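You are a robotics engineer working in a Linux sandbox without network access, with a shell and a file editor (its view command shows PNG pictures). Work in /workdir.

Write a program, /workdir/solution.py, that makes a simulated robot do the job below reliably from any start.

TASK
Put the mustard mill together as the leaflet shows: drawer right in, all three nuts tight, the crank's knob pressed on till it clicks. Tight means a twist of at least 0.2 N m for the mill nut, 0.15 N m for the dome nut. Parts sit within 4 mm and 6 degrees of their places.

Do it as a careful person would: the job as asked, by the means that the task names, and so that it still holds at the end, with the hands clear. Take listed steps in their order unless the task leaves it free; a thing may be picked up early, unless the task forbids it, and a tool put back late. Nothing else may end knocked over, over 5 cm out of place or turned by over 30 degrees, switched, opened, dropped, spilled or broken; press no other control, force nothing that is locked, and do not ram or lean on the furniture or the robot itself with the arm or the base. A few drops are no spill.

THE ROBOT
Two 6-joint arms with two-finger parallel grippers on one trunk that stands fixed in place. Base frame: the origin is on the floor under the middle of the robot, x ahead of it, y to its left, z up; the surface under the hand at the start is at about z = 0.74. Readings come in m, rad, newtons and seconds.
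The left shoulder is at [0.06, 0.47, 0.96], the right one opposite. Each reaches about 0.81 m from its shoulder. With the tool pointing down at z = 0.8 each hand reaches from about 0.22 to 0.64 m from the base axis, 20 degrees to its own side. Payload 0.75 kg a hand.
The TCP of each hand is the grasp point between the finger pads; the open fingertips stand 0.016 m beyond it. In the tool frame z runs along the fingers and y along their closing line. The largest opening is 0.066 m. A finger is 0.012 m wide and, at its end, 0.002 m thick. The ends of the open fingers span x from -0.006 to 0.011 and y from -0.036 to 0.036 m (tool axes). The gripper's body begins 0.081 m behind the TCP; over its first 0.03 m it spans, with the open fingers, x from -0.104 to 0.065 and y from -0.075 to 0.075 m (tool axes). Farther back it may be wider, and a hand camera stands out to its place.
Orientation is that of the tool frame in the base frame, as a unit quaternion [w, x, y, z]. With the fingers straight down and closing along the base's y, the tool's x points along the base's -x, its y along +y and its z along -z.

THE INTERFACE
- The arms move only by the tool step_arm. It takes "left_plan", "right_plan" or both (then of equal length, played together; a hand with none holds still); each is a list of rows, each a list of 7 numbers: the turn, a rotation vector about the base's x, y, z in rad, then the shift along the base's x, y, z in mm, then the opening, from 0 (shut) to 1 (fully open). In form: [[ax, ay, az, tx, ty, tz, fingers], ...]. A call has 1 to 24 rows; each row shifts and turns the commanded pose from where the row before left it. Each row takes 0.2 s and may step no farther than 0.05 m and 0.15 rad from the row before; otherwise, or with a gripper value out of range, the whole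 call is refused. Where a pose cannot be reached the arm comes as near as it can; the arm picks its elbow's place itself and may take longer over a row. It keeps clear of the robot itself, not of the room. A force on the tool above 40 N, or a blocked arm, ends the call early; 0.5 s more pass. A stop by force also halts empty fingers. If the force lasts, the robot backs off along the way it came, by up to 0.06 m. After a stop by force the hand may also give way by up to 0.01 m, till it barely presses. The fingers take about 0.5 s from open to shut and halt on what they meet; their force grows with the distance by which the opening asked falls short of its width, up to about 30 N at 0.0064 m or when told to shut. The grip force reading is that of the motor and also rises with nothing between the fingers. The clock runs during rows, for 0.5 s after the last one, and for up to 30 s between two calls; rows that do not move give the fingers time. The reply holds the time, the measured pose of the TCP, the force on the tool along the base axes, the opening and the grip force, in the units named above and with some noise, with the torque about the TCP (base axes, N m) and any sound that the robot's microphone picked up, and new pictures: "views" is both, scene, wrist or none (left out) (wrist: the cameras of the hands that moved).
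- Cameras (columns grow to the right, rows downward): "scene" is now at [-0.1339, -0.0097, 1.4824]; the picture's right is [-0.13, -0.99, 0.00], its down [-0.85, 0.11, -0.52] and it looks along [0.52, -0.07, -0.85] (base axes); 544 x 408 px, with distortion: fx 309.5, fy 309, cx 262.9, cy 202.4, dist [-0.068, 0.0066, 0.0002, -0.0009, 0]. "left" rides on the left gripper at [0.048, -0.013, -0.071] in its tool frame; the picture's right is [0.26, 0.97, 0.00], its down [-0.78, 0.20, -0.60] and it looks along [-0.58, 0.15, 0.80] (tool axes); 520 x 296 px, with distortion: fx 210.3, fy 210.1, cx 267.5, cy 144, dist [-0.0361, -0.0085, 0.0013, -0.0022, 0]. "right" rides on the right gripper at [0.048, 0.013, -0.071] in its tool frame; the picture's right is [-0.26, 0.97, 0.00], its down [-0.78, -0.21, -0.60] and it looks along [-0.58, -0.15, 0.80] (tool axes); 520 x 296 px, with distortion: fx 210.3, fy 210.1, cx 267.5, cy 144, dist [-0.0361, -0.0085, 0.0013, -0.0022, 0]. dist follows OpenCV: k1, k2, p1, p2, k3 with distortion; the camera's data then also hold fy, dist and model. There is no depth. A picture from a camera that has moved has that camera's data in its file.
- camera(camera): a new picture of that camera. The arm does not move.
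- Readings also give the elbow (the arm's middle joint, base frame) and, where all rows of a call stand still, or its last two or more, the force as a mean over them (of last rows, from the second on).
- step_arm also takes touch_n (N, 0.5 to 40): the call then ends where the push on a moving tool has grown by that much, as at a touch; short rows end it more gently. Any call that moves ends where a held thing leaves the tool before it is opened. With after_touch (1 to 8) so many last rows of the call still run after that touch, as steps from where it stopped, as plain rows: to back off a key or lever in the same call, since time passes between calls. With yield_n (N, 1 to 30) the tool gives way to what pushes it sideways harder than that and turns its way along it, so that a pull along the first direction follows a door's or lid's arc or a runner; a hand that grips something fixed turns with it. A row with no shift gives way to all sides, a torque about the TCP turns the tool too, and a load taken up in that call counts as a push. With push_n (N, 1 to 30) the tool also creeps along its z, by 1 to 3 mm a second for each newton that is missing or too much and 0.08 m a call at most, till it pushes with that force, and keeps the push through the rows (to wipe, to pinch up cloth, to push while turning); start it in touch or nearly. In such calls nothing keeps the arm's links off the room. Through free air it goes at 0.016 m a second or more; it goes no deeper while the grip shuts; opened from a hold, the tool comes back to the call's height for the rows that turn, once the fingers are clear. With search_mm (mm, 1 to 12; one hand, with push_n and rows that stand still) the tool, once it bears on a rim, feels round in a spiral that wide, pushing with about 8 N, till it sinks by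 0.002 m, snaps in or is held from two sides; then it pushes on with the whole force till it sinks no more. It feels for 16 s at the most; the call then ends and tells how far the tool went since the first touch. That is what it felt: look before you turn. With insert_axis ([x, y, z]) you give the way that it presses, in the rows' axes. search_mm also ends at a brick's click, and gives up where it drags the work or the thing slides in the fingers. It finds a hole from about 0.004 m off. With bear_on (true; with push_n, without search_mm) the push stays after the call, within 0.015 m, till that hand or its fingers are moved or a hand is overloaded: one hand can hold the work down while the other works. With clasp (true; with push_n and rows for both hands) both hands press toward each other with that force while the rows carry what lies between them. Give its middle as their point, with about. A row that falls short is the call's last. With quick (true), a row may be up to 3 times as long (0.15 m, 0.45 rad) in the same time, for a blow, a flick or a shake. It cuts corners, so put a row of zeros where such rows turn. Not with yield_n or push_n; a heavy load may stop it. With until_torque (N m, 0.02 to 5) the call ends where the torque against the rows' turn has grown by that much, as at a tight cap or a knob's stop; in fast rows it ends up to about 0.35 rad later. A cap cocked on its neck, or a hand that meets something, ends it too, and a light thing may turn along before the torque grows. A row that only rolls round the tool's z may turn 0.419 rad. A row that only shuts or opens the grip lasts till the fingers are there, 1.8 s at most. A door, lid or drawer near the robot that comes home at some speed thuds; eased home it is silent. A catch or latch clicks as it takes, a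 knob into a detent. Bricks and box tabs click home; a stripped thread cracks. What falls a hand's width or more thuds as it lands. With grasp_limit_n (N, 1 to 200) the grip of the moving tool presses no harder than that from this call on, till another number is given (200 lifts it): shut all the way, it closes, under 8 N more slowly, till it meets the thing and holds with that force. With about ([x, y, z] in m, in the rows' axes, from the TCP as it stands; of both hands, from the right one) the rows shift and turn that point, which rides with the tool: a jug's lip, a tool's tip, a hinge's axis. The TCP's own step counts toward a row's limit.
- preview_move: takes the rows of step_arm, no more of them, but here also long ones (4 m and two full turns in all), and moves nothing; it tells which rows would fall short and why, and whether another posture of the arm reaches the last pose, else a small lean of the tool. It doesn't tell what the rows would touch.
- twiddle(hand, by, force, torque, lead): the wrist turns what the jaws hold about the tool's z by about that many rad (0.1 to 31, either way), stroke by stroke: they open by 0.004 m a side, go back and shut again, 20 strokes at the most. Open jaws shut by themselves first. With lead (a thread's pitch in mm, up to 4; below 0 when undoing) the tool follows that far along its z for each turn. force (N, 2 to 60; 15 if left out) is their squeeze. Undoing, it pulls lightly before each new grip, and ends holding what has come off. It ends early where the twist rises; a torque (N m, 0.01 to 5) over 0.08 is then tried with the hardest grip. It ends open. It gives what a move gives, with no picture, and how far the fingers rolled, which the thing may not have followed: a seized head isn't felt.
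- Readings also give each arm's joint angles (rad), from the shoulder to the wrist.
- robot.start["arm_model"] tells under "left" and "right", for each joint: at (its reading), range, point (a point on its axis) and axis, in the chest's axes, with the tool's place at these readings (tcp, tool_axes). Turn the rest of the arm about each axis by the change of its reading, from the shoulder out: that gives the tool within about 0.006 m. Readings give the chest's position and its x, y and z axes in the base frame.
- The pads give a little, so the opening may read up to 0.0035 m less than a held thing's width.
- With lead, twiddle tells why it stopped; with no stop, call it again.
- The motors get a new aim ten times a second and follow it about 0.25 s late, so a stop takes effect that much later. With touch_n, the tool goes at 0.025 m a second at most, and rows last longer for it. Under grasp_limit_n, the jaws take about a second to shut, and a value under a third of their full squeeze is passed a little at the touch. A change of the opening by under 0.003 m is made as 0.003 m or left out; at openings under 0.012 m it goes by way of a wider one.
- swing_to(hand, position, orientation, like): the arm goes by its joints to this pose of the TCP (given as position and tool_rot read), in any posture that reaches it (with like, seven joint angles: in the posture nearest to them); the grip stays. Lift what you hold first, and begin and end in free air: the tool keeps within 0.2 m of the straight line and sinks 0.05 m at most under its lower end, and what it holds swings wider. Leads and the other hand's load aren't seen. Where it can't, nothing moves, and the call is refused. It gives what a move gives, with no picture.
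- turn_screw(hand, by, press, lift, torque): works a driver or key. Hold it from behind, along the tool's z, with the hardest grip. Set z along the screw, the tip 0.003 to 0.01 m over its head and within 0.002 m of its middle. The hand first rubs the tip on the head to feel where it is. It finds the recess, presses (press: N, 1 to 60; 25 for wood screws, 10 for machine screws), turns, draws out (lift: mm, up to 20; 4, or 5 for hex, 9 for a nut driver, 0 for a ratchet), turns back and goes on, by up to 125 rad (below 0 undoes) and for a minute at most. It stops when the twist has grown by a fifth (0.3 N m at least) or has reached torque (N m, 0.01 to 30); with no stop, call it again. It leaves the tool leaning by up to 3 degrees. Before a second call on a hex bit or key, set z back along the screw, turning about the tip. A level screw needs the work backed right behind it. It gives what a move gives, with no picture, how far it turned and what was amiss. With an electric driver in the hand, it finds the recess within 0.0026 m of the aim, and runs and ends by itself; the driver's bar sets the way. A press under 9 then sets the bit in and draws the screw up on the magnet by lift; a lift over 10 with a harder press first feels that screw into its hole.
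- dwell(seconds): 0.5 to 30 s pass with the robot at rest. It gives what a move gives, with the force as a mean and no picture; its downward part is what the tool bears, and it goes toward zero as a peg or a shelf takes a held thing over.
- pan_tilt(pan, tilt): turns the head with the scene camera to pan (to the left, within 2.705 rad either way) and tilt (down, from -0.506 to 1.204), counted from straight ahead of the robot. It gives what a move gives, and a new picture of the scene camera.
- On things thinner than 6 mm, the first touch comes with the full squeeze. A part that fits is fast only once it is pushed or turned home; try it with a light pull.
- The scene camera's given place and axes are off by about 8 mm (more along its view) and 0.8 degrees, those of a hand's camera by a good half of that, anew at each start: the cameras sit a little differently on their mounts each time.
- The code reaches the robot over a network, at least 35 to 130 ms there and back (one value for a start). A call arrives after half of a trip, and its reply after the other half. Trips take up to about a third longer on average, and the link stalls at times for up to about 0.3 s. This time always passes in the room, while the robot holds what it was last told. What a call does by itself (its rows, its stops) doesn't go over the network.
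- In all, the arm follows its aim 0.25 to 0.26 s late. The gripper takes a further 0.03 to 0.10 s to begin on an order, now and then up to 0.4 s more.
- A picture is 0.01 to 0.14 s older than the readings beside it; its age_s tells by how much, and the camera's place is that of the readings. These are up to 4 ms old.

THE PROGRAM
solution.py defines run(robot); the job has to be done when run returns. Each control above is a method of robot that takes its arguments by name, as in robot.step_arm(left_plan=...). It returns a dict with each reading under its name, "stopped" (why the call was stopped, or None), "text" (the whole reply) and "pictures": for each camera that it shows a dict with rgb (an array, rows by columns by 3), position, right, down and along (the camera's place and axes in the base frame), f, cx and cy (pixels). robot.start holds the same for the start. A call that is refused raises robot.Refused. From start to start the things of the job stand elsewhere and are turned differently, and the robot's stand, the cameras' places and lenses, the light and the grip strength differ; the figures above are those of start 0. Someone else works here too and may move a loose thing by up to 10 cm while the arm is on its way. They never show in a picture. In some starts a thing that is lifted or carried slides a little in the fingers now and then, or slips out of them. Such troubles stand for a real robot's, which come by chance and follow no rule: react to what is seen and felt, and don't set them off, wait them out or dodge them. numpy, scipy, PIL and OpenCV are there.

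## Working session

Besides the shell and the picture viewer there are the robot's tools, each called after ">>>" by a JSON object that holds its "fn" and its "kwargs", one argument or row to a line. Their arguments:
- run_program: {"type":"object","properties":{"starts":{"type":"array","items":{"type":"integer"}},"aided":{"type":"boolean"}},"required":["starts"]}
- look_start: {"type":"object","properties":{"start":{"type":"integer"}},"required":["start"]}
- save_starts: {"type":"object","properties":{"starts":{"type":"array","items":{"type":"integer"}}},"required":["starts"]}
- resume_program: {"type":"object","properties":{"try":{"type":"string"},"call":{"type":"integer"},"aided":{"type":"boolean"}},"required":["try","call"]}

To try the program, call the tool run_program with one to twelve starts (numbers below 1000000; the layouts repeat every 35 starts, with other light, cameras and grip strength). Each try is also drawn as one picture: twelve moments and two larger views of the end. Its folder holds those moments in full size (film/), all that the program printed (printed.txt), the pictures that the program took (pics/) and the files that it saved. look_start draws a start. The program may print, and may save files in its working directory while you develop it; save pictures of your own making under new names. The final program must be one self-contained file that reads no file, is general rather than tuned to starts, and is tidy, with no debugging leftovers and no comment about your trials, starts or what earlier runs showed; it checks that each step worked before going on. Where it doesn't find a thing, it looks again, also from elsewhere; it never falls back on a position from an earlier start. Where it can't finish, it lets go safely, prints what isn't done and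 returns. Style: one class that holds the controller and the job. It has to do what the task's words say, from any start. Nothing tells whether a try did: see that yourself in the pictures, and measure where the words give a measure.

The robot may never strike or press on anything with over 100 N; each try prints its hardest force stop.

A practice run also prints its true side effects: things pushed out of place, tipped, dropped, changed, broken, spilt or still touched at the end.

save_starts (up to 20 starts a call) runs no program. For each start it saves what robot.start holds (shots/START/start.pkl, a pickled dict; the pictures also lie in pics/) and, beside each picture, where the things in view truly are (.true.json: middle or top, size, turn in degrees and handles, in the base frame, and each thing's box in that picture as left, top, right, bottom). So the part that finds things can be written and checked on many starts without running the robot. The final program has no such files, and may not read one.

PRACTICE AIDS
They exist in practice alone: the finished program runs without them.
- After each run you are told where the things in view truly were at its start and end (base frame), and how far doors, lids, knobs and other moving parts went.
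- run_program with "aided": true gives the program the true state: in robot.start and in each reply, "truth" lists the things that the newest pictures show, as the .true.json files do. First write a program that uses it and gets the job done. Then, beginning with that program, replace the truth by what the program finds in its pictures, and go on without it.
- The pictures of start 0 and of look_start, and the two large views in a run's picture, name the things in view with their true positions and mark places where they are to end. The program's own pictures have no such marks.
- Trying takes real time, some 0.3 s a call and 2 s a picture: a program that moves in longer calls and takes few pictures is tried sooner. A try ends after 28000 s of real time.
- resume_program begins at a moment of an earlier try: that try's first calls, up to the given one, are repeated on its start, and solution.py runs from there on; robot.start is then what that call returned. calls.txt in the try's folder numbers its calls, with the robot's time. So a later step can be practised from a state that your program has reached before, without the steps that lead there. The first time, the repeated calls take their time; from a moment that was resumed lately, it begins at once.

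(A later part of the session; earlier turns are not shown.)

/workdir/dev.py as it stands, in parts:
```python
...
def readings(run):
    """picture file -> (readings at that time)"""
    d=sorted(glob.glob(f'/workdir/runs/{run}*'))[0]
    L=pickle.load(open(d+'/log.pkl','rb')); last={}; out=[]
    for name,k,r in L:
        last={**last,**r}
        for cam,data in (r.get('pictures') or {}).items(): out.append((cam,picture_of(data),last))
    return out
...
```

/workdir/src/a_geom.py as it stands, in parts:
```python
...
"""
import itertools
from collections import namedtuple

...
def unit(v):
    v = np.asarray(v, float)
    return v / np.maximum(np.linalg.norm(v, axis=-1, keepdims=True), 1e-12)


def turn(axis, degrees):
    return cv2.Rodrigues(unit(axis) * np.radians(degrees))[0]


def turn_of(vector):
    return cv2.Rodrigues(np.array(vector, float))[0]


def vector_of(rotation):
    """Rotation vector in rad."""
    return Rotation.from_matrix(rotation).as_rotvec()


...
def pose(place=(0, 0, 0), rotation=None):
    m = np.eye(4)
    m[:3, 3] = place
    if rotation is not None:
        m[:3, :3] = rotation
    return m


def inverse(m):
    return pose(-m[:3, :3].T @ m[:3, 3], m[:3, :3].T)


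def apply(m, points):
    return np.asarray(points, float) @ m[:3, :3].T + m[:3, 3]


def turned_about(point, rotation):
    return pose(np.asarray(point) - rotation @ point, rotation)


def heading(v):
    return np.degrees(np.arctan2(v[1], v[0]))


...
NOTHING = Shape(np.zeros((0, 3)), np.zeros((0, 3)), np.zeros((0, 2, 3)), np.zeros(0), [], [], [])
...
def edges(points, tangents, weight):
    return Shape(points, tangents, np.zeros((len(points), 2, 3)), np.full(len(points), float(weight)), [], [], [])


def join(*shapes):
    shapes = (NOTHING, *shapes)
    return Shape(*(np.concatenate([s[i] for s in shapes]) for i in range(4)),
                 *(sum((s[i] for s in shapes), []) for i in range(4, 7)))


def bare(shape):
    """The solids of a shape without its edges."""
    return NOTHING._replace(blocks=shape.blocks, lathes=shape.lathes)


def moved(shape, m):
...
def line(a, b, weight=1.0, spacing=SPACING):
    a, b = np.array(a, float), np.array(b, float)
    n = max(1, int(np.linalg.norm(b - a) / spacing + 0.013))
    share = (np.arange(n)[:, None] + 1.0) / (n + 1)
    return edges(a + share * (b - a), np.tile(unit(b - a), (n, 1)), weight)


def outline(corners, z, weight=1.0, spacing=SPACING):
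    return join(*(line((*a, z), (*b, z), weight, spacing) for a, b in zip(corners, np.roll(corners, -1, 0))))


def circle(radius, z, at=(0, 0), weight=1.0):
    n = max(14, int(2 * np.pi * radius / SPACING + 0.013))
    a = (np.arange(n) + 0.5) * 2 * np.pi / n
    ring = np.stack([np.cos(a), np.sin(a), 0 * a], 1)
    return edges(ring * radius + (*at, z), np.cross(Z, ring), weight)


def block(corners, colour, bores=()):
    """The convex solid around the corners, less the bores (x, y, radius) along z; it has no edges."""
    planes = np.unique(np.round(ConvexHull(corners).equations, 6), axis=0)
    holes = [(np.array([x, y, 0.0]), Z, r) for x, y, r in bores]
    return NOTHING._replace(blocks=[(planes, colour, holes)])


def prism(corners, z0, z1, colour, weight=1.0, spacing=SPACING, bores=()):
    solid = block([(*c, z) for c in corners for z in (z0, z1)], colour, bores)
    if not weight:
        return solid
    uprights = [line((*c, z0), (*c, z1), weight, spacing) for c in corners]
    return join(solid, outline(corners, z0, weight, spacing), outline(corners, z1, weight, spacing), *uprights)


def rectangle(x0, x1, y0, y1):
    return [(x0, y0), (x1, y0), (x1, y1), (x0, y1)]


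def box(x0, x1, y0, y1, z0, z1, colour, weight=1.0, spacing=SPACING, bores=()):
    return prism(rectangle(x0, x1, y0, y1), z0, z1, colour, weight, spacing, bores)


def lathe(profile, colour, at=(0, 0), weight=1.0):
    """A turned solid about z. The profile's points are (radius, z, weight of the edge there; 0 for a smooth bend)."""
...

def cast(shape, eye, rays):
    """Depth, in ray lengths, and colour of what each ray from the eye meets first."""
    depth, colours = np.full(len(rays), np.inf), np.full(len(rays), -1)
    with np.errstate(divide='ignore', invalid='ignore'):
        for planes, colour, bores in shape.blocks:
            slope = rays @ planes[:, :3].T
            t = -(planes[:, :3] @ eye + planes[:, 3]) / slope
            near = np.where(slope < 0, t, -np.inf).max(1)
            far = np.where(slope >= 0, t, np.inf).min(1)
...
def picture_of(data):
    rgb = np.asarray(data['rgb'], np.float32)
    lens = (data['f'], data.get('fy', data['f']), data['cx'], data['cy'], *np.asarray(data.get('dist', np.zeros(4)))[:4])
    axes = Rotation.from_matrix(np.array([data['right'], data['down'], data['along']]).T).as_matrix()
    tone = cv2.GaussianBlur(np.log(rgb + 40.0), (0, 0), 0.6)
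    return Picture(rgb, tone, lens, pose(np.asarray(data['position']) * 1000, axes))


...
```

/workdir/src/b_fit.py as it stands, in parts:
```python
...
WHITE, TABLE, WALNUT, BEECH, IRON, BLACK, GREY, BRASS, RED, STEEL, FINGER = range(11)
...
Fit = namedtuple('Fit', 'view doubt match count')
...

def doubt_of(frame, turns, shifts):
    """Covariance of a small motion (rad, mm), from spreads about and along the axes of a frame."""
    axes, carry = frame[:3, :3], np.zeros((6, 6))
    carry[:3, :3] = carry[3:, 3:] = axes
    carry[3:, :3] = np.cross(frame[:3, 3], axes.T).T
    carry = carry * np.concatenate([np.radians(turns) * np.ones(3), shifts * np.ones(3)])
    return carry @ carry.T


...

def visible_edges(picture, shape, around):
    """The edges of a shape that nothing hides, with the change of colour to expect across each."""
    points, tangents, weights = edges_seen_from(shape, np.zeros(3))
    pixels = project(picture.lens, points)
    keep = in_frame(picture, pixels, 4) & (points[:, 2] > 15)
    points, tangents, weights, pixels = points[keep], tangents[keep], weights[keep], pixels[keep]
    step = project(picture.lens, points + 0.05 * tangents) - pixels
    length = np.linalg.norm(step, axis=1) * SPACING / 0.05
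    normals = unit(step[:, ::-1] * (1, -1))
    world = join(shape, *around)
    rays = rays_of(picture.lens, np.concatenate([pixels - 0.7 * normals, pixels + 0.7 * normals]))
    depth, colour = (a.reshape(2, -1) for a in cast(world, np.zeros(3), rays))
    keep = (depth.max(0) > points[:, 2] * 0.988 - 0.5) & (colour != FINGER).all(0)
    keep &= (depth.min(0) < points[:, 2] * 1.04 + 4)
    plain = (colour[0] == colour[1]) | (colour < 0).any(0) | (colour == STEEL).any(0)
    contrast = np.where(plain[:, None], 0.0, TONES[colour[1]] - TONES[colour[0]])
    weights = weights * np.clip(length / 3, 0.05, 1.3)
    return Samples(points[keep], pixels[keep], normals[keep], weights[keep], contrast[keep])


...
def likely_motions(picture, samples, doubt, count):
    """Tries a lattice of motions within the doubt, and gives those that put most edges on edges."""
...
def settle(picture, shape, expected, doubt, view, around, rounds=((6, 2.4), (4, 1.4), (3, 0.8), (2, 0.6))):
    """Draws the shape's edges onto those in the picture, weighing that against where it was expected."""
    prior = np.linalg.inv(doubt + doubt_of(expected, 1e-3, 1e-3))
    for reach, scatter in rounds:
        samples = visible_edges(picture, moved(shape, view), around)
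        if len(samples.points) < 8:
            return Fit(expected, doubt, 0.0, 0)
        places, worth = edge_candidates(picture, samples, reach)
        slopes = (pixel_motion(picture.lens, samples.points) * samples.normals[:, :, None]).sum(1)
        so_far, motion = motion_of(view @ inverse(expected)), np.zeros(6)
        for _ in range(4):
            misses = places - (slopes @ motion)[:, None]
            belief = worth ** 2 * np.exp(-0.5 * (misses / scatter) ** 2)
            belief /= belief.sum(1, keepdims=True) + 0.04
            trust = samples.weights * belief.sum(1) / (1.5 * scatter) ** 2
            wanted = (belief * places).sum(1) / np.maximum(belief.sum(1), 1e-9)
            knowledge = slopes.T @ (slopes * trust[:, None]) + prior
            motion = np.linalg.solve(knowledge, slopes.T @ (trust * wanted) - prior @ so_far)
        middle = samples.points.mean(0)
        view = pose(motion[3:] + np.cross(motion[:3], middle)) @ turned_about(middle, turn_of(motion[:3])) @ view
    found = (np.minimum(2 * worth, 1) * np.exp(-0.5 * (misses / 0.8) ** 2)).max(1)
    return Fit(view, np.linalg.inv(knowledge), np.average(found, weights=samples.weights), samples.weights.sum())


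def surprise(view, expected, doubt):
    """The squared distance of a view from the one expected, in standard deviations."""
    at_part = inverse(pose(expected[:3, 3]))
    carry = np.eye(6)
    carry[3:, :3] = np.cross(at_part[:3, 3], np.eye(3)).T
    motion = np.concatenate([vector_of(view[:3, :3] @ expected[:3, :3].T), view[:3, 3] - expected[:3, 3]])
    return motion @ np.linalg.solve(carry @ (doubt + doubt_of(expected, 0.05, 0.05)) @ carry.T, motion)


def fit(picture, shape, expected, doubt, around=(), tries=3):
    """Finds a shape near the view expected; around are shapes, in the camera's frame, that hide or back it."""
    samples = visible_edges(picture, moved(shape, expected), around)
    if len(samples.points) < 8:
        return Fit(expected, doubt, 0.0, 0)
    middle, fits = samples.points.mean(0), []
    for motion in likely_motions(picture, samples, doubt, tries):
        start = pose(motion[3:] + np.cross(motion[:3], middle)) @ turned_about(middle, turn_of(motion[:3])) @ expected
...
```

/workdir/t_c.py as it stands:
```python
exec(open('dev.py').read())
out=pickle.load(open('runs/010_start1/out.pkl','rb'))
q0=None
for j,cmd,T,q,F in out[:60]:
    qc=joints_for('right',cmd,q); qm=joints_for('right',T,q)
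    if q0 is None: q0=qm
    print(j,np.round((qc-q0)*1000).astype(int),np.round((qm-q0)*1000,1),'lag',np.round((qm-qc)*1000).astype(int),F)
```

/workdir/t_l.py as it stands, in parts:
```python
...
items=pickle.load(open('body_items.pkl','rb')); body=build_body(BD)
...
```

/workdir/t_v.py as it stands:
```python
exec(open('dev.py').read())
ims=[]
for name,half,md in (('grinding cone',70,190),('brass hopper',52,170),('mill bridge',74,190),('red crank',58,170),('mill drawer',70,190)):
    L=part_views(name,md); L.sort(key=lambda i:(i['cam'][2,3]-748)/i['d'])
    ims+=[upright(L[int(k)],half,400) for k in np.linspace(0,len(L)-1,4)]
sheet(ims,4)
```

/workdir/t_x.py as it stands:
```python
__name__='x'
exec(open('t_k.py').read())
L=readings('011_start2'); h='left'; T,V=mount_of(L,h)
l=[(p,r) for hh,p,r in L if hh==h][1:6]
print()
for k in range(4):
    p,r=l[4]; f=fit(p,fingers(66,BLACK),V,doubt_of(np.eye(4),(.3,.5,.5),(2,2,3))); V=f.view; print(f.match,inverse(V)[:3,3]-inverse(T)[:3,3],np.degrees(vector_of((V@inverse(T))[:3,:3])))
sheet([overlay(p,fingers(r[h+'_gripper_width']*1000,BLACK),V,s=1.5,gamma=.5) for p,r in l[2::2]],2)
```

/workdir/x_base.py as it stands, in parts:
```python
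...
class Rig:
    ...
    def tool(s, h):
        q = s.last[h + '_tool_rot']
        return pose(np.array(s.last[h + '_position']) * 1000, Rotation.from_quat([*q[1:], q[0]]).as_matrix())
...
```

```bash
cd /workdir && mkdir -p old && cp -r src old/src_v0 && mv e1.py e2.py kin.py lib0.py t_b.py t_body.py t_c.py t_f.py t_fing.py t_k2.py t_l.py t_v.py t_x.py x_base.py old/ && python3 - <<'E'
import re
s=open('src/a_geom.py').read()
s=s.replace('''def heading(v):''','''def screw(vector):
    k = np.cross(np.eye(3), vector)
    return np.eye(3) + k / 2 + k @ k / 6 + k @ k @ k / 24


def pose_of(motion):
    """The pose that a small motion (three turns in rad, three shifts) leads to."""
    return pose(screw(motion[:3]) @ motion[3:], turn_of(motion[:3]))


def motion_of(m):
    vector = vector_of(m[:3, :3])
    return np.concatenate([vector, np.linalg.solve(screw(vector), m[:3, 3])])


def adjoint(frame):
    """Carries small motions out of a frame."""
    carry = np.zeros((6, 6))
    carry[:3, :3] = carry[3:, 3:] = frame[:3, :3]
    carry[3:, :3] = np.cross(frame[:3, 3], frame[:3, :3].T).T
    return carry


def doubt_of(frame, turns, shifts):
    """Covariance of a small motion, from spreads about and along the axes of a frame."""
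    root = adjoint(frame) * np.concatenate([np.radians(turns) * np.ones(3), shifts * np.ones(3)])
    return root @ root.T


def apart(a, b):
    """The distance and the angle between two poses."""
    return np.linalg.norm(a[:3, 3] - b[:3, 3]), np.degrees(np.linalg.norm(vector_of(a[:3, :3] @ b[:3, :3].T)))


def between(a, b, share):
    rotation = turn_of(share * vector_of(b[:3, :3] @ a[:3, :3].T)) @ a[:3, :3]
    return pose(a[:3, 3] + share * (b[:3, 3] - a[:3, 3]), rotation)


def heading(v):''')
s=s.replace('''def cast(shape, eye, rays):''','''def skin(shape):
    """Points on a shape's edges and all over its turned surfaces."""
    points = [shape.points]
    for frame, cuts, _ in shape.lathes:
        for r0, z0, r1, z1 in cuts:
            n = int(np.hypot(r1 - r0, z1 - z0) / 4) + 1
            points += [apply(frame, circle(r0 + (r1 - r0) * i / n, z0 + (z1 - z0) * i / n).points[::2]) for i in range(n)]
    return np.concatenate(points)


def gap(shape, points):
    """How far the points at least stay from a shape's blocks; negative inside."""
    return min((planes[:, :3] @ points.T + planes[:, 3:]).max(0).min(initial=999.0) for planes, _, _ in shape.blocks)


def cast(shape, eye, rays):''')
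open('src/a_geom.py','w').write(s)
s=open('src/b_fit.py').read()
a=s.index('def doubt_of'); b=s.index('def visible_edges'); s=s[:a]+s[b:]
s=s.replace('''        middle = samples.points.mean(0)
        view = pose(motion[3:] + np.cross(motion[:3], middle)) @ turned_about(middle, turn_of(motion[:3])) @ view
''','''        view = pose_of(motion) @ view
''')
s=s.replace("np.linalg.inv(doubt + doubt_of(expected, 1e-3, 1e-3))","np.linalg.inv(doubt)")
a=s.index('def surprise'); 
s=s[:a]+'''def surprise(view, expected, doubt):
    """The squared distance of a view from the one expected, in standard deviations."""
    motion = motion_of(view @ inverse(expected))
    return motion @ np.linalg.solve(doubt, motion)


def fit(picture, shape, expected, doubt, around=(), tries=3):
    """Finds a shape near the view expected; around are shapes, in the camera's frame, that hide or back it."""
    samples = visible_edges(picture, moved(shape, expected), around)
    if len(samples.points) < 8:
        return Fit(expected, doubt, 0.0, 0)
    fits = [settle(picture, shape, expected, doubt, pose_of(motion) @ expected, around)
            for motion in likely_motions(picture, samples, doubt, tries)]
    return max(fits, key=lambda f: f.match * min(1, 1.5 * f.count / samples.weights.sum()) ** 0.5
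               - 0.003 * surprise(f.view, expected, doubt))
'''
open('src/b_fit.py','w').write(s)
E
cat > src/c0_hand.py <<'E'


# ---------------------------------------------------------------- the gripper, in the tool's frame

PAD, WIDEST = np.array([4.5, 0.0, 8.0]), 66.0
FINGER_BEND = ((9.5, 14.2, 0.1, 1.5), (-0.3, 14.2, 0.1, 1.5), (20.1, -38.7, 5.3, 24.9), (-30.4, -68.7, 8.5, 24.9),
               (20.0, -80.0, 9.5, 24.9))
KNUCKLE = ((19, -39, 5.3, 25.5), (27.2, -46, 5.3, 25.5), (29.5, -52, 5.3, 25.5), (28, -57, 5.3, 25.5), (20, -64, 5.3, 25.5))


def finger_corners(outline_, width, side, grow=0.0):
    """The outline's points are (x, z, inner y, outer y), with y counted from the pad."""
    return np.array([(x + grow * np.sign(x - PAD[0]), side * (width / 2 + y), z + grow * (z > 0))
                     for x, z, inner, outer in outline_ for y in (inner - grow, outer + grow)])


def fingers(width, colour=FINGER, grow=0.0):
    """Both fingers at this opening, with the edges that the hand's camera sees."""
    parts = []
    for side in (1, -1):
        wedge = finger_corners(FINGER_BEND, width, side, grow)
        parts += [block(wedge, colour), block(finger_corners(KNUCKLE, width, side), FINGER),
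                  line(wedge[0], wedge[2], spacing=1.1), line(wedge[1], wedge[5]), line(wedge[2], wedge[6], spacing=3)]
    return join(*parts)


def solid(corners):
    """A convex obstacle, with its corners as points."""
    corners = np.asarray(corners, float)
    return join(block(corners, FINGER), edges(corners, 0 * corners, 0))


def cuboid(*spans):
    return solid(list(itertools.product(*spans)))


@functools.cache
def gripper(width):
    """All of the hand that could touch something, with a margin round its body."""
    tips = [finger_corners(FINGER_BEND, width, side) for side in (1, -1)]
    return join(*(solid(tip + np.outer(tip[:, 2] > 0, 1.5 * Z)) for tip in tips),
                *(solid(finger_corners(KNUCKLE, width, side)) for side in (1, -1)),
                cuboid((-30, 30), (-80, 80), (-115, -77)), cuboid((25, 68), (-38, 38), (-110, -58)),
                cuboid((-109, -25), (-32, 32), (-125, -77)), cuboid((-42, 42), (-42, 42), (-235, -110)))
E
cat > src/d_arm.py <<'E'


# ---------------------------------------------------------------- the arms, each in the frame of its shoulder

HANDS = ('left', 'right')
SHOULDERS = {'left': np.array([60.0, 470.0, 960.0]), 'right': np.array([60.0, -470.0, 960.0])}
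SENSE = {'left': np.array([-1.0, 1, 1, -1, 1, -1]), 'right': np.ones(6)}
UPPER_ARM, FOREARM, HAND = np.array([59.6, 0.0, 300.0]), 300.0, 199.7
LINKS = (np.zeros(3), np.zeros(3), UPPER_ARM, Z * FOREARM, np.zeros(3), np.zeros(3))
JOINT_AXES = np.array([Z, Y, Y, Z, Y, Z])
LIMITS = np.array([(-3.054, 3.054), (-1.815, 1.221), (0.035, 3.106), (-3.054, 3.054), (-1.832, 2.199), (-3.054, 3.054)])
DOWN = np.diag([-1.0, 1.0, -1.0])
PARKED = np.array([0.0, -0.55, 1.95, 0.0, 1.5, 0.0])
FOREARM_SOLID = cuboid((-38, 38), (-38, 38), (-300, 25))
MASSES = ((1, (42, 0, 210), 0.8), (2, (0, 0, 150), 0.8), (4, (0, 0, 100), 0.3), (5, (-15, 0, 100), 0.6))  # joint, place, kg
STIFFNESS = np.array([350.0, 400.0, 300.0, 125.0, 150.0, 11.0])  # N m per rad


def joint_frames(joints):
    """The frames of the six joints and of the tool. Joint angles are in rad, in the right arm's sense."""
    frames = [np.eye(4)]
    for link, axis, angle in zip(LINKS, JOINT_AXES, joints):
        frames.append(frames[-1] @ pose(link, turn_of(axis * angle)))
    return frames[1:] + [frames[-1] @ pose(Z * HAND)]


def tool_at(joints):
    return joint_frames(joints)[-1]


def joint_motions(frames):
    """The motion that each joint gives per rad, as columns."""
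    frames = np.array(frames[:6])
    axes = (frames[:, :3, :3] @ JOINT_AXES[:, :, None])[:, :, 0]
    return np.hstack([axes, np.cross(frames[:, :3, 3], axes)]).T


def joint_torques(frames, point, force):
    """What a force in N at a point asks of each joint, in N m."""
    return np.concatenate([np.cross(point, force), force]) @ joint_motions(frames) / 1000


def joint_play(frames):
    """How far each joint sags from its aim under the arm's weight, and how far friction holds it back, in rad."""
    weight = sum(joint_torques(frames, apply(frames[j], place), -9.81 * kg * Z) * (np.arange(6) <= j) for j, place, kg in MASSES)
    sag = np.array([0, 2, -2, 0, -1, 0]) + weight * (0, 2.3, 3.3, 7, 5, 0)
    return sag / 1000, (np.array([4.2, 2.5, 3, 2.4, 2.6, 6.2]) + np.abs(weight) * (0, 1.4, 2.2, 3, 3, 0)) / 1000


def joints_for(tool, near=PARKED):
    """Joint angles for a tool pose, or None beyond reach; of the wrist's two ways the nearer one."""
    wrist = tool[:3, 3] - HAND * tool[:3, 2]
    upper, crook = np.linalg.norm(UPPER_ARM), np.arctan2(UPPER_ARM[0], UPPER_ARM[2])
    cosine = (wrist @ wrist - upper ** 2 - FOREARM ** 2) / (2 * upper * FOREARM)
    if abs(cosine) > 0.9995:
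        return None
    bend, waist = np.arccos(cosine), np.arctan2(wrist[1], wrist[0])
    lift = (np.arctan2(np.hypot(wrist[0], wrist[1]), wrist[2]) - crook
            - np.arctan2(FOREARM * np.sin(bend), upper + FOREARM * np.cos(bend)))
    w = (turn_of(Z * waist) @ turn_of(Y * (lift + bend + crook))).T @ tool[:3, :3]
    options = [np.array([waist, lift, bend + crook, np.arctan2(s * w[1, 2], s * w[0, 2]),
                         s * np.arccos(np.clip(w[2, 2], -1, 1)), np.arctan2(s * w[2, 1], -s * w[2, 0])]) for s in (1, -1)]
    return min(options, key=lambda q: np.abs(q - near)[3:5].sum())


def strain(joints):
    """How awkward a posture is: infinite too near a limit, the straight elbow or the straight wrist."""
    if joints is None:
        return np.inf
    room = min((joints - LIMITS[:, 0]).min(), (LIMITS[:, 1] - joints).min())
    margins = np.array([room - 0.1, joints[2] - 0.42, abs(joints[4]) - 0.2, 1.7 - abs(joints[3]), 1.75 - abs(joints[0])])
    if margins.min() < 0:
        return np.inf
    return np.exp(-margins / 0.2).sum() + 0.1 * joints[3] ** 2 + 0.03 * joints[5] ** 2


def aimed(azimuth, lean, roll=0.0):
    """Tool axes with the fingers leaning from straight down toward the azimuth; unrolled, the camera trails."""
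    return turn(Z, azimuth) @ turn(Y, -lean) @ DOWN @ turn(Z, roll)
E
cat > src/d_parts.py <<'E'


# ---------------------------------------------------------------- the mill and its parts

# The mill's frame lies on the board under the mill's axis, with x away from the drawer's side and z up.
# A part's frame lies in the middle of its foot; the drawer's on its panel's back, with x into the mill.
BOARD, TABLE_TOP = (-225, 85, -380, 380), -8.0
SOLE, FRONT, RECESS, TOP, STUD_Y, STUD_TOP = 8.0, -50.4, 56.3, 64.2, 55.0, 145.3
SHOULDER, HEX_TOP, SHAFT_TOP, CRANK_ARM, PIN_TOP = 100.3, 111.0, 122.5, 78.5, 26.3


def mill_body():
    parts = [box(-118.3, 62, -78, 78, 0, SOLE, IRON, spacing=4),
             box(FRONT, 53, -70.3, 70.3, 48, TOP, WALNUT, spacing=3, bores=[(0, 0, 28.1)]),
             box(-35, 35, -35, 35, 48, RECESS, WALNUT, 0), circle(28.1, TOP), circle(28.5, RECESS, weight=0.5),
             circle(4, RECESS), moved(outline(rectangle(48.4, 62.4, -36, 36), 0), pose((FRONT - 0.3, 0, 0), turn(Y, -90)))]
    for side in (1, -1):
        wall = np.array([(-50, 68), (-50, 32), (-45, 29.3), (50.6, 29.3), (50.6, 68)]) * (1, side)
        stud = [(4, TOP, 0.5), (4, STUD_TOP - 1, 0), (3, STUD_TOP, 0.7), (0, STUD_TOP, 0)]
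        parts += [prism(wall, SOLE, 48, WALNUT, 0.5, spacing=3), lathe(stud, STEEL, at=(0, side * STUD_Y))]
    return join(*parts)


def board():
    """The work board on the table, with the rests and pegs that the parts come on."""
    rests = [box(x0, x1, y - 4, y + 4, 0, 7, WHITE, 0.01, spacing=4)
             for x0, x1, y in ((-70, -30, 260), (-70, -30, 320), (-160, -122, 262), (-160, -122, 311))]
    pegs = [lathe([(r, 0, 0), (r, h, 0), (0, h, 0)], WHITE, at, 0.01)
            for r, h, at in ((21, 10, (-60, -150)), (4, 16, (30, -235)), (4, 16, (30, -295)))]
    return join(*rests, *pegs)


def drawer():
    w, length, h = 27.5, 85, 32
    walls = [box(*span, BEECH, 0) for span in ((0, length, -w, 3.5 - w, 0, h), (0, length, w - 3.5, w, 0, h), (0, 4.4, -w, w, 0, h),
                                               (length - 3.5, length, -w, w, 0, h), (0, length, -w, w, 0, 4))]
    rims = [outline(rectangle(0, length, -w, w), z) for z in (0, h)] + [outline(rectangle(4.4, length - 3.5, 3.5 - w, w - 3.5), h)]
    knob = lathe([(4.5, 0, 0.5), (4.5, 9, 0), (8.1, 10, 1), (8.1, 20.5, 0), (6.1, 22.5, 1), (0, 22.5, 0)], BRASS)
    return join(*walls, *rims, *(line((length, y, 0), (length, y, h)) for y in (-w, w)),
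                box(-8.3, 0, -35, 35, 0, 35.6, BEECH), moved(knob, pose((-8.3, 0, 19), turn(Y, -90))))


def cone():
    burr = [(0, 0, 0), (3, 0, 0), (3, 6, 0), (17.5, 6, 1), (18, 6.7, 0), (9.7, 31, 1), (0, 31, 0)]
    shaft = [(7, 31, 1), (7, SHOULDER, 1), (5.5, SHOULDER, 0), (5.5, HEX_TOP, 0.5), (3, HEX_TOP, 0), (3, SHAFT_TOP - 0.7, 0),
             (2.4, SHAFT_TOP, 1), (0, SHAFT_TOP, 0)]
    return join(lathe(burr, GREY), lathe(shaft, STEEL))


def bridge():
    holes = [(0, 0, 7.8), (0, STUD_Y, 4.5), (0, -STUD_Y, 4.5)]
    return join(box(-13, 13, -68.5, 68.5, 0, 9.6, IRON, bores=holes), *(circle(r, z, (x, y)) for x, y, r in holes for z in (0, 9.6)))


def crank():
    end = (CRANK_ARM, 0)
    return join(lathe([(5.6, 0, 0), (13.1, 0, 1), (13.1, 10, 1), (5.6, 10, 0.5), (5.6, 0, 0)], RED),
                lathe([(0, 0, 0), (10.8, 0, 1), (10.8, 10, 1), (0, 10, 0)], RED, end),
                lathe([(3.9, 10, 0.5), (3.9, PIN_TOP - 1, 0), (2.9, PIN_TOP, 1), (0, PIN_TOP, 0)], STEEL, end),
                box(11, CRANK_ARM - 7, -6.7, 6.7, 0, 10, RED, 0),
                *(line((13, y, z), (CRANK_ARM - 9, y, z)) for y in (-6.7, 6.7) for z in (0, 10)))


# tool: the tool's pose in the part's frame; width: the part's between the pads; cost: how poor a hold it is
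Hold = namedtuple('Hold', 'tool width cost')
# twins: the motions that take the part into itself; rests: how it may lie on a flat top, turned any way
Kind = namedtuple('Kind', 'shape skin middle holds twins rests')
SPINS = [pose(rotation=turn(Z, a)) for a in range(0, 360, 15)]
SAME = [np.eye(4)]


def holds(point, width, leans, azimuths=(0,), rolls=(0,), tilt=np.eye(3), cost=0.0):
    return [Hold(pose(point, tilt @ aimed(azimuth, lean, roll)) @ pose(-PAD), width, cost + roll / 600 + abs(lean - 25) / 200)
            for lean in leans for azimuth in azimuths for roll in rolls]


def kind(shape, part_holds, twins, lying=False):
    points = skin(shape)
    middle = (points.min(0) + points.max(0)) / 2
    rests = [pose(-middle * (1, 1, 0))]
    if lying:
        rests.append(pose(Z * points[:, 0].max(), turn(Y, 90)) @ pose(-middle))
    return Kind(shape, points, middle, part_holds, twins, rests)


UPRIGHT_LEANS, LYING_LEANS = (0, 15, 25, 35, 45), (50, 60, 70, 80, 90)
KINDS = {
    'drawer': kind(drawer(), holds((-24.5, 0, 19), 16.2, (0, 20, 30, 40)) + holds((25, 0, 24), 55, (0,), (0, 180), cost=3), SAME),
    'ring': kind(lathe([(19.5, 0, 1), (26.4, 0, 1), (27.2, 1, 0), (27.2, 23.2, 1), (25.8, 25.5, 0.5), (23, 25.5, 1), (19.5, 4, 1),
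                        (19.5, 0, 0)], GREY), holds((0, 0, 20), 54.4, (0, 25, 35, 40, 45, 50)), SPINS),
    'cone': kind(cone(), holds((0, 0, 70), 14, UPRIGHT_LEANS) + holds((0, 0, 88), 14, UPRIGHT_LEANS, cost=0.5), SPINS),
    'hopper': kind(lathe([(27.8, 0, 0), (30.5, 0, 1), (30.5, 23.5, 0), (41.5, 49, 0), (40.9, 50.3, 0), (39.3, 50.3, 0.5),
                          (23, 19, 0.3), (23, 18, 0), (27.8, 18, 0), (27.8, 0, 0)], BRASS),
                   holds((-36.4, 0, 41), 3, (0, 15, 30), (90, -90), tilt=turn(Y, -25.5)), SPINS),
    'pillar': kind(lathe([(4.4, 0, 1), (8.8, 0, 1), (8.8, 57.6, 1), (4.4, 57.6, 1), (4.4, 0, 0)], BLACK),
                   holds((0, 0, 50), 18, UPRIGHT_LEANS) + holds((-3.5, 0, 48), 18, LYING_LEANS, rolls=(0, 180), cost=1),
                   SPINS + [s @ pose(Z * 57.6, turn(X, 180)) for s in SPINS], lying=True),
    'bridge': kind(bridge(), holds((0, -27, 10), 26, (0, 20, 30, 40, 45, 50), (90,)), [np.eye(4), pose(rotation=turn(Z, 180))]),
    'mill nut': kind(lathe([(4.3, 0, 0.5), (10, 0, 1), (10, 3.2, 0), (12.5, 3.2, 0), (13.1, 3.9, 0), (13.1, 13, 0), (12.5, 13.7, 1),
                            (4.3, 13.7, 1), (4.3, 0, 0)], BRASS), holds((0, 0, 12.5), 26, UPRIGHT_LEANS), SPINS),
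    'crank': kind(crank(), holds((30, 0, 10), 13.4, UPRIGHT_LEANS, (180,)), SAME),
    'dome nut': kind(lathe([(4, 0, 0), (13, 0, 1), (13, 12.8, 0), (11.6, 16, 0), (9.1, 17.9, 0), (0, 19, 0)], STEEL),
                     holds((0, 0, 12.5), 26, UPRIGHT_LEANS), SPINS),
    'knob': kind(lathe([(0, 16, 0), (4, 16, 0), (5, 0, 1), (11.4, 0, 1), (12.6, 1.9, 0), (12.6, 29.3, 0), (11.4, 31.8, 0),
                        (8.5, 33.7, 0), (0, 34, 0)], WALNUT),
                 holds((0, 0, 21), 25.4, UPRIGHT_LEANS) + holds((0, 0, 19), 25.4, LYING_LEANS, rolls=(0, 180)), SPINS, lying=True),
}
MILL, FIXTURES = mill_body(), board()
GROUND = join(box(*BOARD, -20, 0, WHITE, 0), box(-280, 400, -700, 700, -40, TABLE_TOP, TABLE, 0))
E
sed -i 's/^import itertools/import functools\nimport itertools/' src/a_geom.py
python3 - <<'E'
exec(open('/workdir/dev.py').read())
for k,v in KINDS.items(): print(k,len(v.skin),v.middle,len(v.holds))
print(len(skin(MILL)),len(skin(FIXTURES)))
print(tool_at(PARKED)[:3,3]+SHOULDERS['left'],tool_at(PARKED)[:3,2])
for q in (PARKED,np.array([.7,.6,1.2,0,.9,0])): print(np.array(joint_play(joint_frames(q)))*1000)
t=time.time()
for i in range(100): joint_play(joint_frames(q))
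print((time.time()-t)*10,'ms'); T=tool_at(q);t=time.time()
for i in range(100): strain(joints_for(T))
print((time.time()-t)*10,'ms')
m=np.array([.1,.2,-.1,30,40,50]); print(motion_of(pose_of(m)))
from scipy.linalg import expm
A=np.zeros((4,4));A[:3,:3]=np.cross(np.eye(3),m[:3]);A[:3,3]=m[3:]; print(abs(expm(A)-pose_of(m)).max())
E
```

```text
drawer 850 [27.1  0.  17.8] 6
ring 1241 [-0.01  0.   12.75] 6
cone 862 [ 0.    0.   61.25] 10
hopper 2436 [ 0.    0.   25.15] 6
pillar 438 [-0.03  0.   28.8 ] 15
bridge 444 [0.  0.  4.8] 6
mill nut 478 [-0.02  0.    6.85] 5
crank 622 [38.08  0.   13.15] 5
dome nut 327 [-0.    0.    9.32] 5
knob 499 [-0.02 -0.   16.95] 15
1853 606
[ 297.42  470.   1104.  ] [ 0.24  0.   -0.97]
[[ 0.    5.95 11.42  0.    0.48  0.  ]
 [ 4.2   4.91 11.95  2.4   3.49  6.2 ]]
[[ 0.   22.77 11.8   0.    1.29  0.  ]
 [ 4.2  15.14 12.2   2.4   3.97  6.2 ]]
0.2152085304260254 ms
0.0479578971862793 ms
[ 0.1  0.2 -0.1 30.  40.  50. ]
0.001787441420269431
```

```bash
cd /workdir && cat > src/e_belief.py <<'E'


# ---------------------------------------------------------------- the controller and the job

SLACK = doubt_of(np.eye(4), 0.25, 0.7)
IN_HAND = doubt_of(pose(PAD), (1.2, 4, 1.5), (1.5, 0.4, 1.5))
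MILL_ON_BOARD = join(MILL, outline(rectangle(*BOARD), 0, spacing=8))


def kind_of(name):
    return KINDS[name.rstrip(' 12')]


class MillAssembler:
    """Keeps one belief about arms, cameras and parts in the mill's frame, and does the job by it."""

    def __init__(self, robot):
        self.robot, self.readings = robot, dict(robot.start)
        self.parents, self.poses, self.slots, self.doubt = {}, {}, {}, np.zeros((0, 0))
        self.parts, self.fitted, self.arms, self.leaflet = set(), [], {}, NOTHING
        self.believe('mill', None, np.eye(4), 0)
        self.believe('base', None, np.eye(4), 0)
        for hand in HANDS:
            joints = self.read_joints(hand)
            self.arms[hand] = SimpleNamespace(joints=joints, offsets=np.zeros(6), aim=tool_at(joints), opening=WIDEST, load=None,
                                              sides=np.zeros(6), bias=np.zeros(6), drag=np.zeros(6))
            mount = inverse(pose(SHOULDERS[hand]) @ tool_at(joints)) @ picture_of(robot.start['pictures'][hand]).given
            self.believe(hand + ' shoulder', 'base', pose(SHOULDERS[hand]), doubt_of(np.eye(4), 0.3, 3))
            self.believe(hand + ' joints', hand + ' shoulder', tool_at(joints), np.diag(np.radians([1, 0.7, 0.9, 2.5, 1.5, 2.5]) ** 2))
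            self.believe(hand, hand + ' joints', np.eye(4), SLACK)
            self.believe(hand + ' camera', hand, mount, doubt_of(np.eye(4), (0.3, 0.5, 0.5), (3, 3, 7)))

    # ------------------------------------------------------------ the belief: a tree of poses with one covariance

    def believe(self, name, parent, m, doubt):
        """Sets a pose in its parent's frame anew, with a doubt that is unrelated to the others."""
        if name not in self.slots:
            self.slots[name] = slice(len(self.doubt), len(self.doubt) + 6)
            self.doubt = np.pad(self.doubt, (0, 6))
        slot = self.slots[name]
        self.doubt[slot] = self.doubt[:, slot] = 0
        self.doubt[slot, slot] = doubt
        self.parents[name], self.poses[name] = parent, m

    def loosen(self, name, doubt):
        self.doubt[self.slots[name], self.slots[name]] += doubt

    def where(self, name):
        return np.eye(4) if name is None else self.where(self.parents[name]) @ self.poses[name]

    def slopes(self, name):
        """How a pose in the mill's frame moves with each entry of the belief."""
        if name is None:
            return np.zeros((6, len(self.doubt)))
        slopes = self.slopes(self.parents[name])
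        if name.endswith(' joints'):
            arm = self.arms[name.split()[0]]
            own = adjoint(self.where(self.parents[name])) @ joint_motions(joint_frames(arm.joints + arm.offsets))
        else:
            own = adjoint(self.where(name))
        slopes[:, self.slots[name]] += own
        return slopes

    def correct(self, change):
        for name, slot in self.slots.items():
            if name.endswith(' joints'):
                arm = self.arms[name.split()[0]]
                arm.offsets += change[slot]
                self.poses[name] = tool_at(arm.joints + arm.offsets)
            else:
                self.poses[name] = self.poses[name] @ pose_of(change[slot])

    def read_joints(self, hand):
        w, x, y, z = self.readings[hand + '_tool_rot']
        tool = pose(np.array(self.readings[hand + '_position']) * 1000 - SHOULDERS[hand], Rotation.from_quat([x, y, z, w]).as_matrix())
        angles = np.delete(self.readings[hand + '_joint angles'], 2) * SENSE[hand]
        joints = joints_for(tool, angles)
        return angles if joints is None else joints

    def width(self, hand):
        return self.readings[hand + '_gripper_width'] * 1000

    def call(self, control, **arguments):
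        """Calls a control and takes in its readings. What no calibration explains fades as a hand moves on."""
        reply = getattr(self.robot, control)(**arguments)
        self.readings.update(reply)
        for hand, arm in self.arms.items():
            arm.joints = self.read_joints(hand)
            tool, slot = tool_at(arm.joints + arm.offsets), self.slots[hand]
            kept = np.exp(-np.dot(apart(tool, self.poses[hand + ' joints']), (1, 3)) / 200)
            self.poses[hand + ' joints'], self.poses[hand] = tool, pose_of(kept * motion_of(self.poses[hand]))
            self.doubt[slot] *= kept
            self.doubt[:, slot] *= kept
            self.loosen(hand, (1 - kept ** 2) * SLACK)
        return reply

    # ------------------------------------------------------------ looking

    def snap(self, camera):
        return picture_of(self.call('camera', camera=camera)['pictures'][camera])

    def scenery(self, camera, but):
        """The solids that may hide or back a thing, in the camera's frame."""
        shapes = [moved(bare(kind_of(name).shape), self.where(name)) for name in sorted(self.parts - {but})]
        shapes += [moved(GROUND, pose(-3 * Z)), bare(FIXTURES), bare(self.leaflet)] + [bare(MILL)] * (but != 'mill')
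        if camera in HANDS and camera != but:
            shapes.append(moved(bare(fingers(self.width(camera), grow=0.7)), self.where(camera)))
        return [moved(join(*shapes), inverse(self.where(camera + ' camera')))]

    def measure(self, camera, picture, name):
        """Fits the mill, a part or a hand's fingers to the picture; gives the fit and the change that it asks of the belief."""
        shape = MILL_ON_BOARD if name == 'mill' else fingers(self.width(name), BLACK) if name in HANDS else kind_of(name).shape
        to_camera = inverse(self.where(camera + ' camera'))
        expected = to_camera @ self.where(name)
        slopes = adjoint(to_camera) @ (self.slopes(name) - self.slopes(camera + ' camera'))
        middle = kind_of(name).middle if name in self.parts else TOP * Z * (name == 'mill')
        doubt = slopes @ self.doubt @ slopes.T + doubt_of(expected @ pose(middle), 0.12, 0.2)
        found = fit(picture, shape, expected, doubt, self.scenery(camera, name))
        gain = np.linalg.solve(doubt, slopes @ self.doubt).T
        return found, gain @ motion_of(found.view @ inverse(expected)), gain @ (doubt - found.doubt) @ gain.T

    def observe(self, camera, picture, name):
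        """Corrects the belief by where the picture shows the thing; tells whether it does show it."""
        found, change, learned = self.measure(camera, picture, name)
        if found.match < 0.45 or found.count < 12:
            return False
        self.correct(change)
        self.doubt -= (learned + learned.T) / 2
        return True

    def look(self, hand, *names):
        """Takes a picture and measures the mill, what the hand holds and the things named; gives those that were seen."""
        picture, load = self.snap(hand), self.arms[hand].load
        if load:
            self.believe(load, hand, self.poses[load], self.doubt_in_hand(load))
        return {name for name in (load or hand, 'mill', *names) if self.observe(hand, picture, name)}

    def doubt_in_hand(self, name):
        carry = adjoint(inverse(self.poses[name]))
        return carry @ IN_HAND @ carry.T
E
cat > src/f_motion.py <<'E'

    # ------------------------------------------------------------ moving

    def joints_to(self, hand, tool, near=PARKED):
        """The joint readings at which the tool truly has this pose."""
        joints = joints_for(inverse(self.where(hand + ' shoulder')) @ tool @ inverse(self.poses[hand]), near)
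        return None if joints is None else joints - self.arms[hand].offsets

    def take_command(self, hand):
        """Makes the arm's aim known, by sending it to where it is."""
        self.arms[hand].aim = tool_at(self.arms[hand].joints)
        self.call('swing_to', hand=hand, position=self.readings[hand + '_position'],
                  orientation=self.readings[hand + '_tool_rot'], like=self.readings[hand + '_joint angles'])

    def send(self, hand, aims, **options):
        arm, rows = self.arms[hand], []
        for aim in aims:
            rows.append([*vector_of(aim[:3, :3] @ arm.aim[:3, :3].T), *(aim[:3, 3] - arm.aim[:3, 3]), arm.opening / WIDEST])
            arm.aim = aim
        for part in np.array_split(np.array(rows), -(-len(rows) // 24)):
            stopped = self.call('step_arm', **{hand + '_plan': part.tolist()}, **options)['stopped']
            if stopped:
                arm.aim = tool_at(arm.joints)
                raise RuntimeError(f'the {hand} arm was stopped: {stopped}')

    def drive(self, hand, path, free=True, force=(0, 0, 0)):
        """Leads the joints along a path, aiming each beyond it by what it sags and sticks, and by what the force takes.

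        A move in free air also teaches how far that falls short.
        """
        arm, aims = self.arms[hand], []
        last, asked = arm.joints.copy(), np.zeros(6, bool)
        for joints in path:
            frames = joint_frames(joints)
            push = joint_torques(frames, frames[-1][:3, 3], force) / STIFFNESS
            moving = np.abs(joints + push - last) > 0.0006
            arm.sides[moving], last[moving] = np.sign(joints + push - last)[moving], (joints + push)[moving]
            asked |= moving
            sag, band = joint_play(frames)
            aims.append(tool_at(joints + push - sag + arm.bias + arm.sides * band * (1 + arm.drag)))
        self.send(hand, aims)
        if free:
            miss = np.clip(path[-1] - arm.joints, -0.012, 0.012) * asked
            arm.bias = np.clip(arm.bias + 0.55 * miss, -0.03, 0.03)
            arm.drag = np.clip(arm.drag + 0.3 * miss * arm.sides / band, -0.6, 0.8)

    def follow(self, hand, tools, **options):
        path = [self.arms[hand].joints]
        for tool in tools:
            path.append(self.joints_to(hand, tool, path[-1]))
            if path[-1] is None:
                raise RuntimeError(f'the {hand} arm is out of reach')
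        self.drive(hand, path[1:], **options)

    def slide(self, hand, tool, pace=8.0, **options):
        """Moves the tool straight to a pose, by about pace a row and slower at the end."""
        start = self.where(hand)
        count = int(1.3 * max(apart(start, tool)) / pace) + 1
        self.follow(hand, [between(start, tool, np.sin(np.pi / 2 * (i + 1) / count)) for i in range(count)], **options)

    def steer(self, hand, tool, within=0.5, pace=8.0):
        """Slides to a pose in free air till the tool is there."""
        for _ in range(4):
            self.slide(hand, tool, pace)
            if np.dot(apart(self.where(hand), tool), (1, 0.5)) < within + 0.1:
                return

    def set_opening(self, hand, opening, **options):
        self.arms[hand].opening = float(np.clip(opening, 0, WIDEST))
        self.send(hand, [self.arms[hand].aim], **options)

    def obstacles(self, but=()):
        """The solids and the surface points of all that stands about."""
        names = [name for name in sorted(self.parts) if name not in but and self.parents[name] is None]
        solids = join(bare(MILL), bare(FIXTURES), bare(self.leaflet), *(moved(bare(kind_of(n).shape), self.poses[n]) for n in names))
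        points = [MILL_SKIN, self.leaflet.points] + [apply(self.poses[n], kind_of(n).skin) for n in names]
        return solids, np.concatenate(points)

    def clearance(self, hand, joints, body, obstacles):
        """How far the hand's body and its forearm stay from the ground, and from all else."""
        frames = self.where(hand + ' shoulder') @ np.array(joint_frames(joints + self.arms[hand].offsets))
        tool, (solids, points) = frames[-1] @ self.poses[hand], obstacles
        corners, near = apply(tool, body.points), apply(inverse(tool), points)
        near = near[(np.abs(near - (-20, 0, -55)) < (130, 100, 200)).all(1)]
        return gap(GROUND, corners), min(gap(body, near), gap(solids, corners), gap(FOREARM_SOLID, apply(inverse(frames[3]), points[::3])))

    def route(self, hand, goal):
        """Postures to pass on a clear way to the goal's joints: straight if it can be, else arched, else roundabout."""
        arm, obstacles = self.arms[hand], self.obstacles()
        body = gripper(round(max(arm.opening, self.width(hand))))
        if arm.load:
            points = apply(self.poses[arm.load], kind_of(arm.load).skin)
            spread = unit(np.array(list(itertools.product((-1, 0, 1), repeat=3))))
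            body = join(body, solid(points[np.unique((points @ spread.T).argmax(0))]))
        ends = [min(self.clearance(hand, q, body, obstacles)) for q in (arm.joints, goal)]
        chance, arch = np.random.default_rng(0), np.array([0, -1, 0, 0, 0.5, 0])
        for attempt in range(150):
            height = 0.06 * min(attempt // 2, 8)
            shares = (0.3, 0.7) if attempt % 2 else (0, 1)
            stops = [arm.joints + s * (goal - arm.joints) + height * arch for s in shares]
            if attempt > 17:
                stops = [q + chance.normal(0, (0.2, 0.15, 0.3, 0.2, 0.2, 0.3)) for q in stops]
            path = joint_path([arm.joints, *stops, goal], 12.0)
            wanted = np.minimum(np.minimum(ends[0] - 1.5 + 2 * np.arange(len(path)), ends[1] - 1.5 + 2 * np.arange(len(path))[::-1]), 20)
            if all((LIMITS[:, 0] < q).all() and (q < LIMITS[:, 1]).all() and q[2] > 0.33 for q in stops) and all(
                    min(self.clearance(hand, path[i], body, obstacles)) > wanted[i] for i in chance.permutation(len(path))):
                return [arm.joints, *stops, goal]
        raise RuntimeError(f'the {hand} arm has no clear way')

    def travel(self, hand, tool=None):
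        """Takes the hand on a clear way to a tool pose, or to its parking place."""
        goal = PARKED if tool is None else self.joints_to(hand, tool)
        if goal is None:
            raise RuntimeError(f'the {hand} arm is out of reach')
        self.drive(hand, joint_path(self.route(hand, goal), 28.0, eased=True)[1:])
E
cat >> src/d_arm.py <<'E'


def joint_path(stops, pace, eased=False):
    """Postures along the straight ways between the stops, so that the tool goes about pace from one to the next."""
    stops = np.array(stops)
    lengths = []
    for a, b in zip(stops, stops[1:]):
        tools = [tool_at(q) for q in np.linspace(a, b, 6)]
        lengths.append(1e-6 + 5 * max(max(np.multiply(apart(s, t), (1, 5))) for s, t in zip(tools, tools[1:])))
    marks = np.concatenate([[0], np.cumsum(lengths)])
    steps = np.ones(int(marks[-1] / pace) + 1 + 3 * eased)
    if eased:
        steps[[0, -2, -1]] = 0.5, 0.5, 0.15
    along = np.concatenate([[0], np.cumsum(steps)]) * marks[-1] / steps.sum()
    return np.array([np.interp(along, marks, column) for column in stops.T]).T
E
cat >> src/d_parts.py <<'E'
MILL_SKIN = np.concatenate([skin(MILL), skin(FIXTURES)])
E
sed -i 's/^from collections import namedtuple/from collections import namedtuple\nfrom types import SimpleNamespace/' src/a_geom.py
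cat > src/g_handle.py <<'E'

    # ------------------------------------------------------------ choosing holds

    def burden(self, hand, stations, obstacles, bound=np.inf):
        """How hard it is for the hand to take up these (tool pose, opening); infinite if it can't, or if over the bound."""
        postures = [self.joints_to(hand, tool) for tool, _ in stations]
        cost, rooms = max(map(strain, postures)), np.full(2, np.inf)
        for joints, (_, opening) in zip(postures, stations):
            if cost >= bound or rooms.min() < 1.5:
                return np.inf
            rooms = np.minimum(rooms, self.clearance(hand, joints, gripper(round(opening)), obstacles))
        return cost + 4 * np.exp((1.5 - rooms) / 3).sum() if rooms.min() >= 1.5 else np.inf

    def easiest(self, hand, options, stations_of, obstacles):
        """Of several tool poses the index of the one whose stations are easiest, and its burden."""
        strains = [strain(self.joints_to(hand, tool)) for tool in options]
        best, least = None, np.inf
        for i in np.argsort(strains):
            if strains[i] < least:
                cost = self.burden(hand, stations_of(options[i]), obstacles, least)
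                best, least = (i, cost) if cost < least else (best, least)
        return best, least

    def plan_pick(self, hand, name, hold, lying_at, obstacles):
        """The hold, moved to the twin at which the part is easiest to pick up, and its burden."""
        twins = [twin @ hold.tool for twin in kind_of(name).twins]
        opening = min(hold.width + OPEN_TO_TAKE, WIDEST)
        best, cost = self.easiest(hand, [lying_at @ tool for tool in twins], lambda tool: [
            (backed(tool, back), opening) for back in (0, 15, STANDOFF)] + [(raised(tool, 25), opening)], obstacles)
        return None if best is None else hold._replace(tool=twins[best]), cost

    def plan_place(self, hand, hold, seats, drop, obstacles):
        """The easiest of the seats for a part so held that comes down to it from drop above, and its burden."""
        opening = min(hold.width + OPEN_TO_LEAVE, WIDEST)
        best, cost = self.easiest(hand, [seat @ hold.tool for seat in seats], lambda tool: [
            (backed(tool, back), opening) for back in (0, 15, 30, STANDOFF)] + [
            (raised(tool, up), hold.width) for up in np.linspace(drop, 0, int(drop / 25) + 1, endpoint=False)], obstacles)
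        return None if best is None else seats[best], cost

    def plan_carry(self, name, seats, drop, lying_at=None):
        """The best hand and hold to bring a part to one of the seats, or None."""
        kind_, best = kind_of(name), None
        lying_at = self.where(name) if lying_at is None else lying_at
        obstacles = self.obstacles(but=[name])
        for hand, hold in itertools.product(HANDS, kind_.holds):
            seat, cost = self.plan_place(hand, hold, [s @ twin for s in seats for twin in kind_.twins[:24]], drop, obstacles)
            if seat is None or best and cost + hold.cost >= best.cost:
                continue
            taken, more = self.plan_pick(hand, name, hold, lying_at, obstacles)
            if taken and (not best or cost + more + hold.cost < best.cost):
                best = Carry(hand, taken, hold, seat, cost + more + hold.cost)
        return best

    # ------------------------------------------------------------ picking and placing

    def pick(self, name, carry):
        """Closes in on the part by sight, grips it and lifts it."""
        hand, arm, hold = carry.hand, self.arms[carry.hand], carry.taken
        arm.opening = min(hold.width + OPEN_TO_TAKE, WIDEST)
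        self.travel(hand, backed(self.where(name) @ hold.tool, STANDOFF))
        for back in (22, 0):
            if name not in self.look(hand, name):
                raise RuntimeError(f'the {name} is not where it was')
            if not back:
                self.slide(hand, backed(self.where(name) @ hold.tool, 5))
            self.steer(hand, backed(self.where(name) @ hold.tool, back), 1.5 if back else 0.7)
        self.set_opening(hand, 0)
        if not -4.5 < self.width(hand) - hold.width < 2.5:
            raise RuntimeError(f'the grip missed the {name}')
        self.believe(name, hand, inverse(carry.hold.tool), 0)
        arm.load = name
        self.slide(hand, raised(self.where(hand), 30), free=False)
        if name not in self.look(hand):
            raise RuntimeError(f'the {name} is not in the hand')

    def tool_for(self, hand, part):
        """The tool's pose that gives the held part this pose."""
        return part @ inverse(self.poses[self.arms[hand].load])

    def height_over(self, name, seat):
        return (self.where(name)[:3, 3] - seat[:3, 3]) @ seat[:3, 2]

    def let_go(self, hand):
        """Opens the fingers a little and draws them back; the part stays where it is."""
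        arm, name = self.arms[hand], self.arms[hand].load
        self.believe(name, None, self.where(name), doubt_of(pose(kind_of(name).middle), 1.5, 1.2))
        arm.load = None
        self.set_opening(hand, self.width(hand) + OPEN_TO_LEAVE + 1.5)
        self.slide(hand, backed(self.where(hand), STANDOFF), free=False)
E
python3 - <<'E'
s=open('/workdir/src/e_belief.py').read()
s=s.replace('''

def kind_of(name):
    return KINDS[name.rstrip(' 12')]
''','''STANDOFF, OPEN_TO_TAKE, OPEN_TO_LEAVE = 50, 18, 8
# taken is the hold as it lies on the part at the pick, hold the same on the twin that goes to the seat
Carry = namedtuple('Carry', 'hand taken hold seat cost')


def kind_of(name):
    return KINDS[name.rstrip(' 12')]


def raised(m, by):
    return pose(by * Z) @ m


def backed(tool, by):
    return tool @ pose(-by * Z)
''')
open('/workdir/src/e_belief.py','w').write(s)
E
```

```text
(no output)
```

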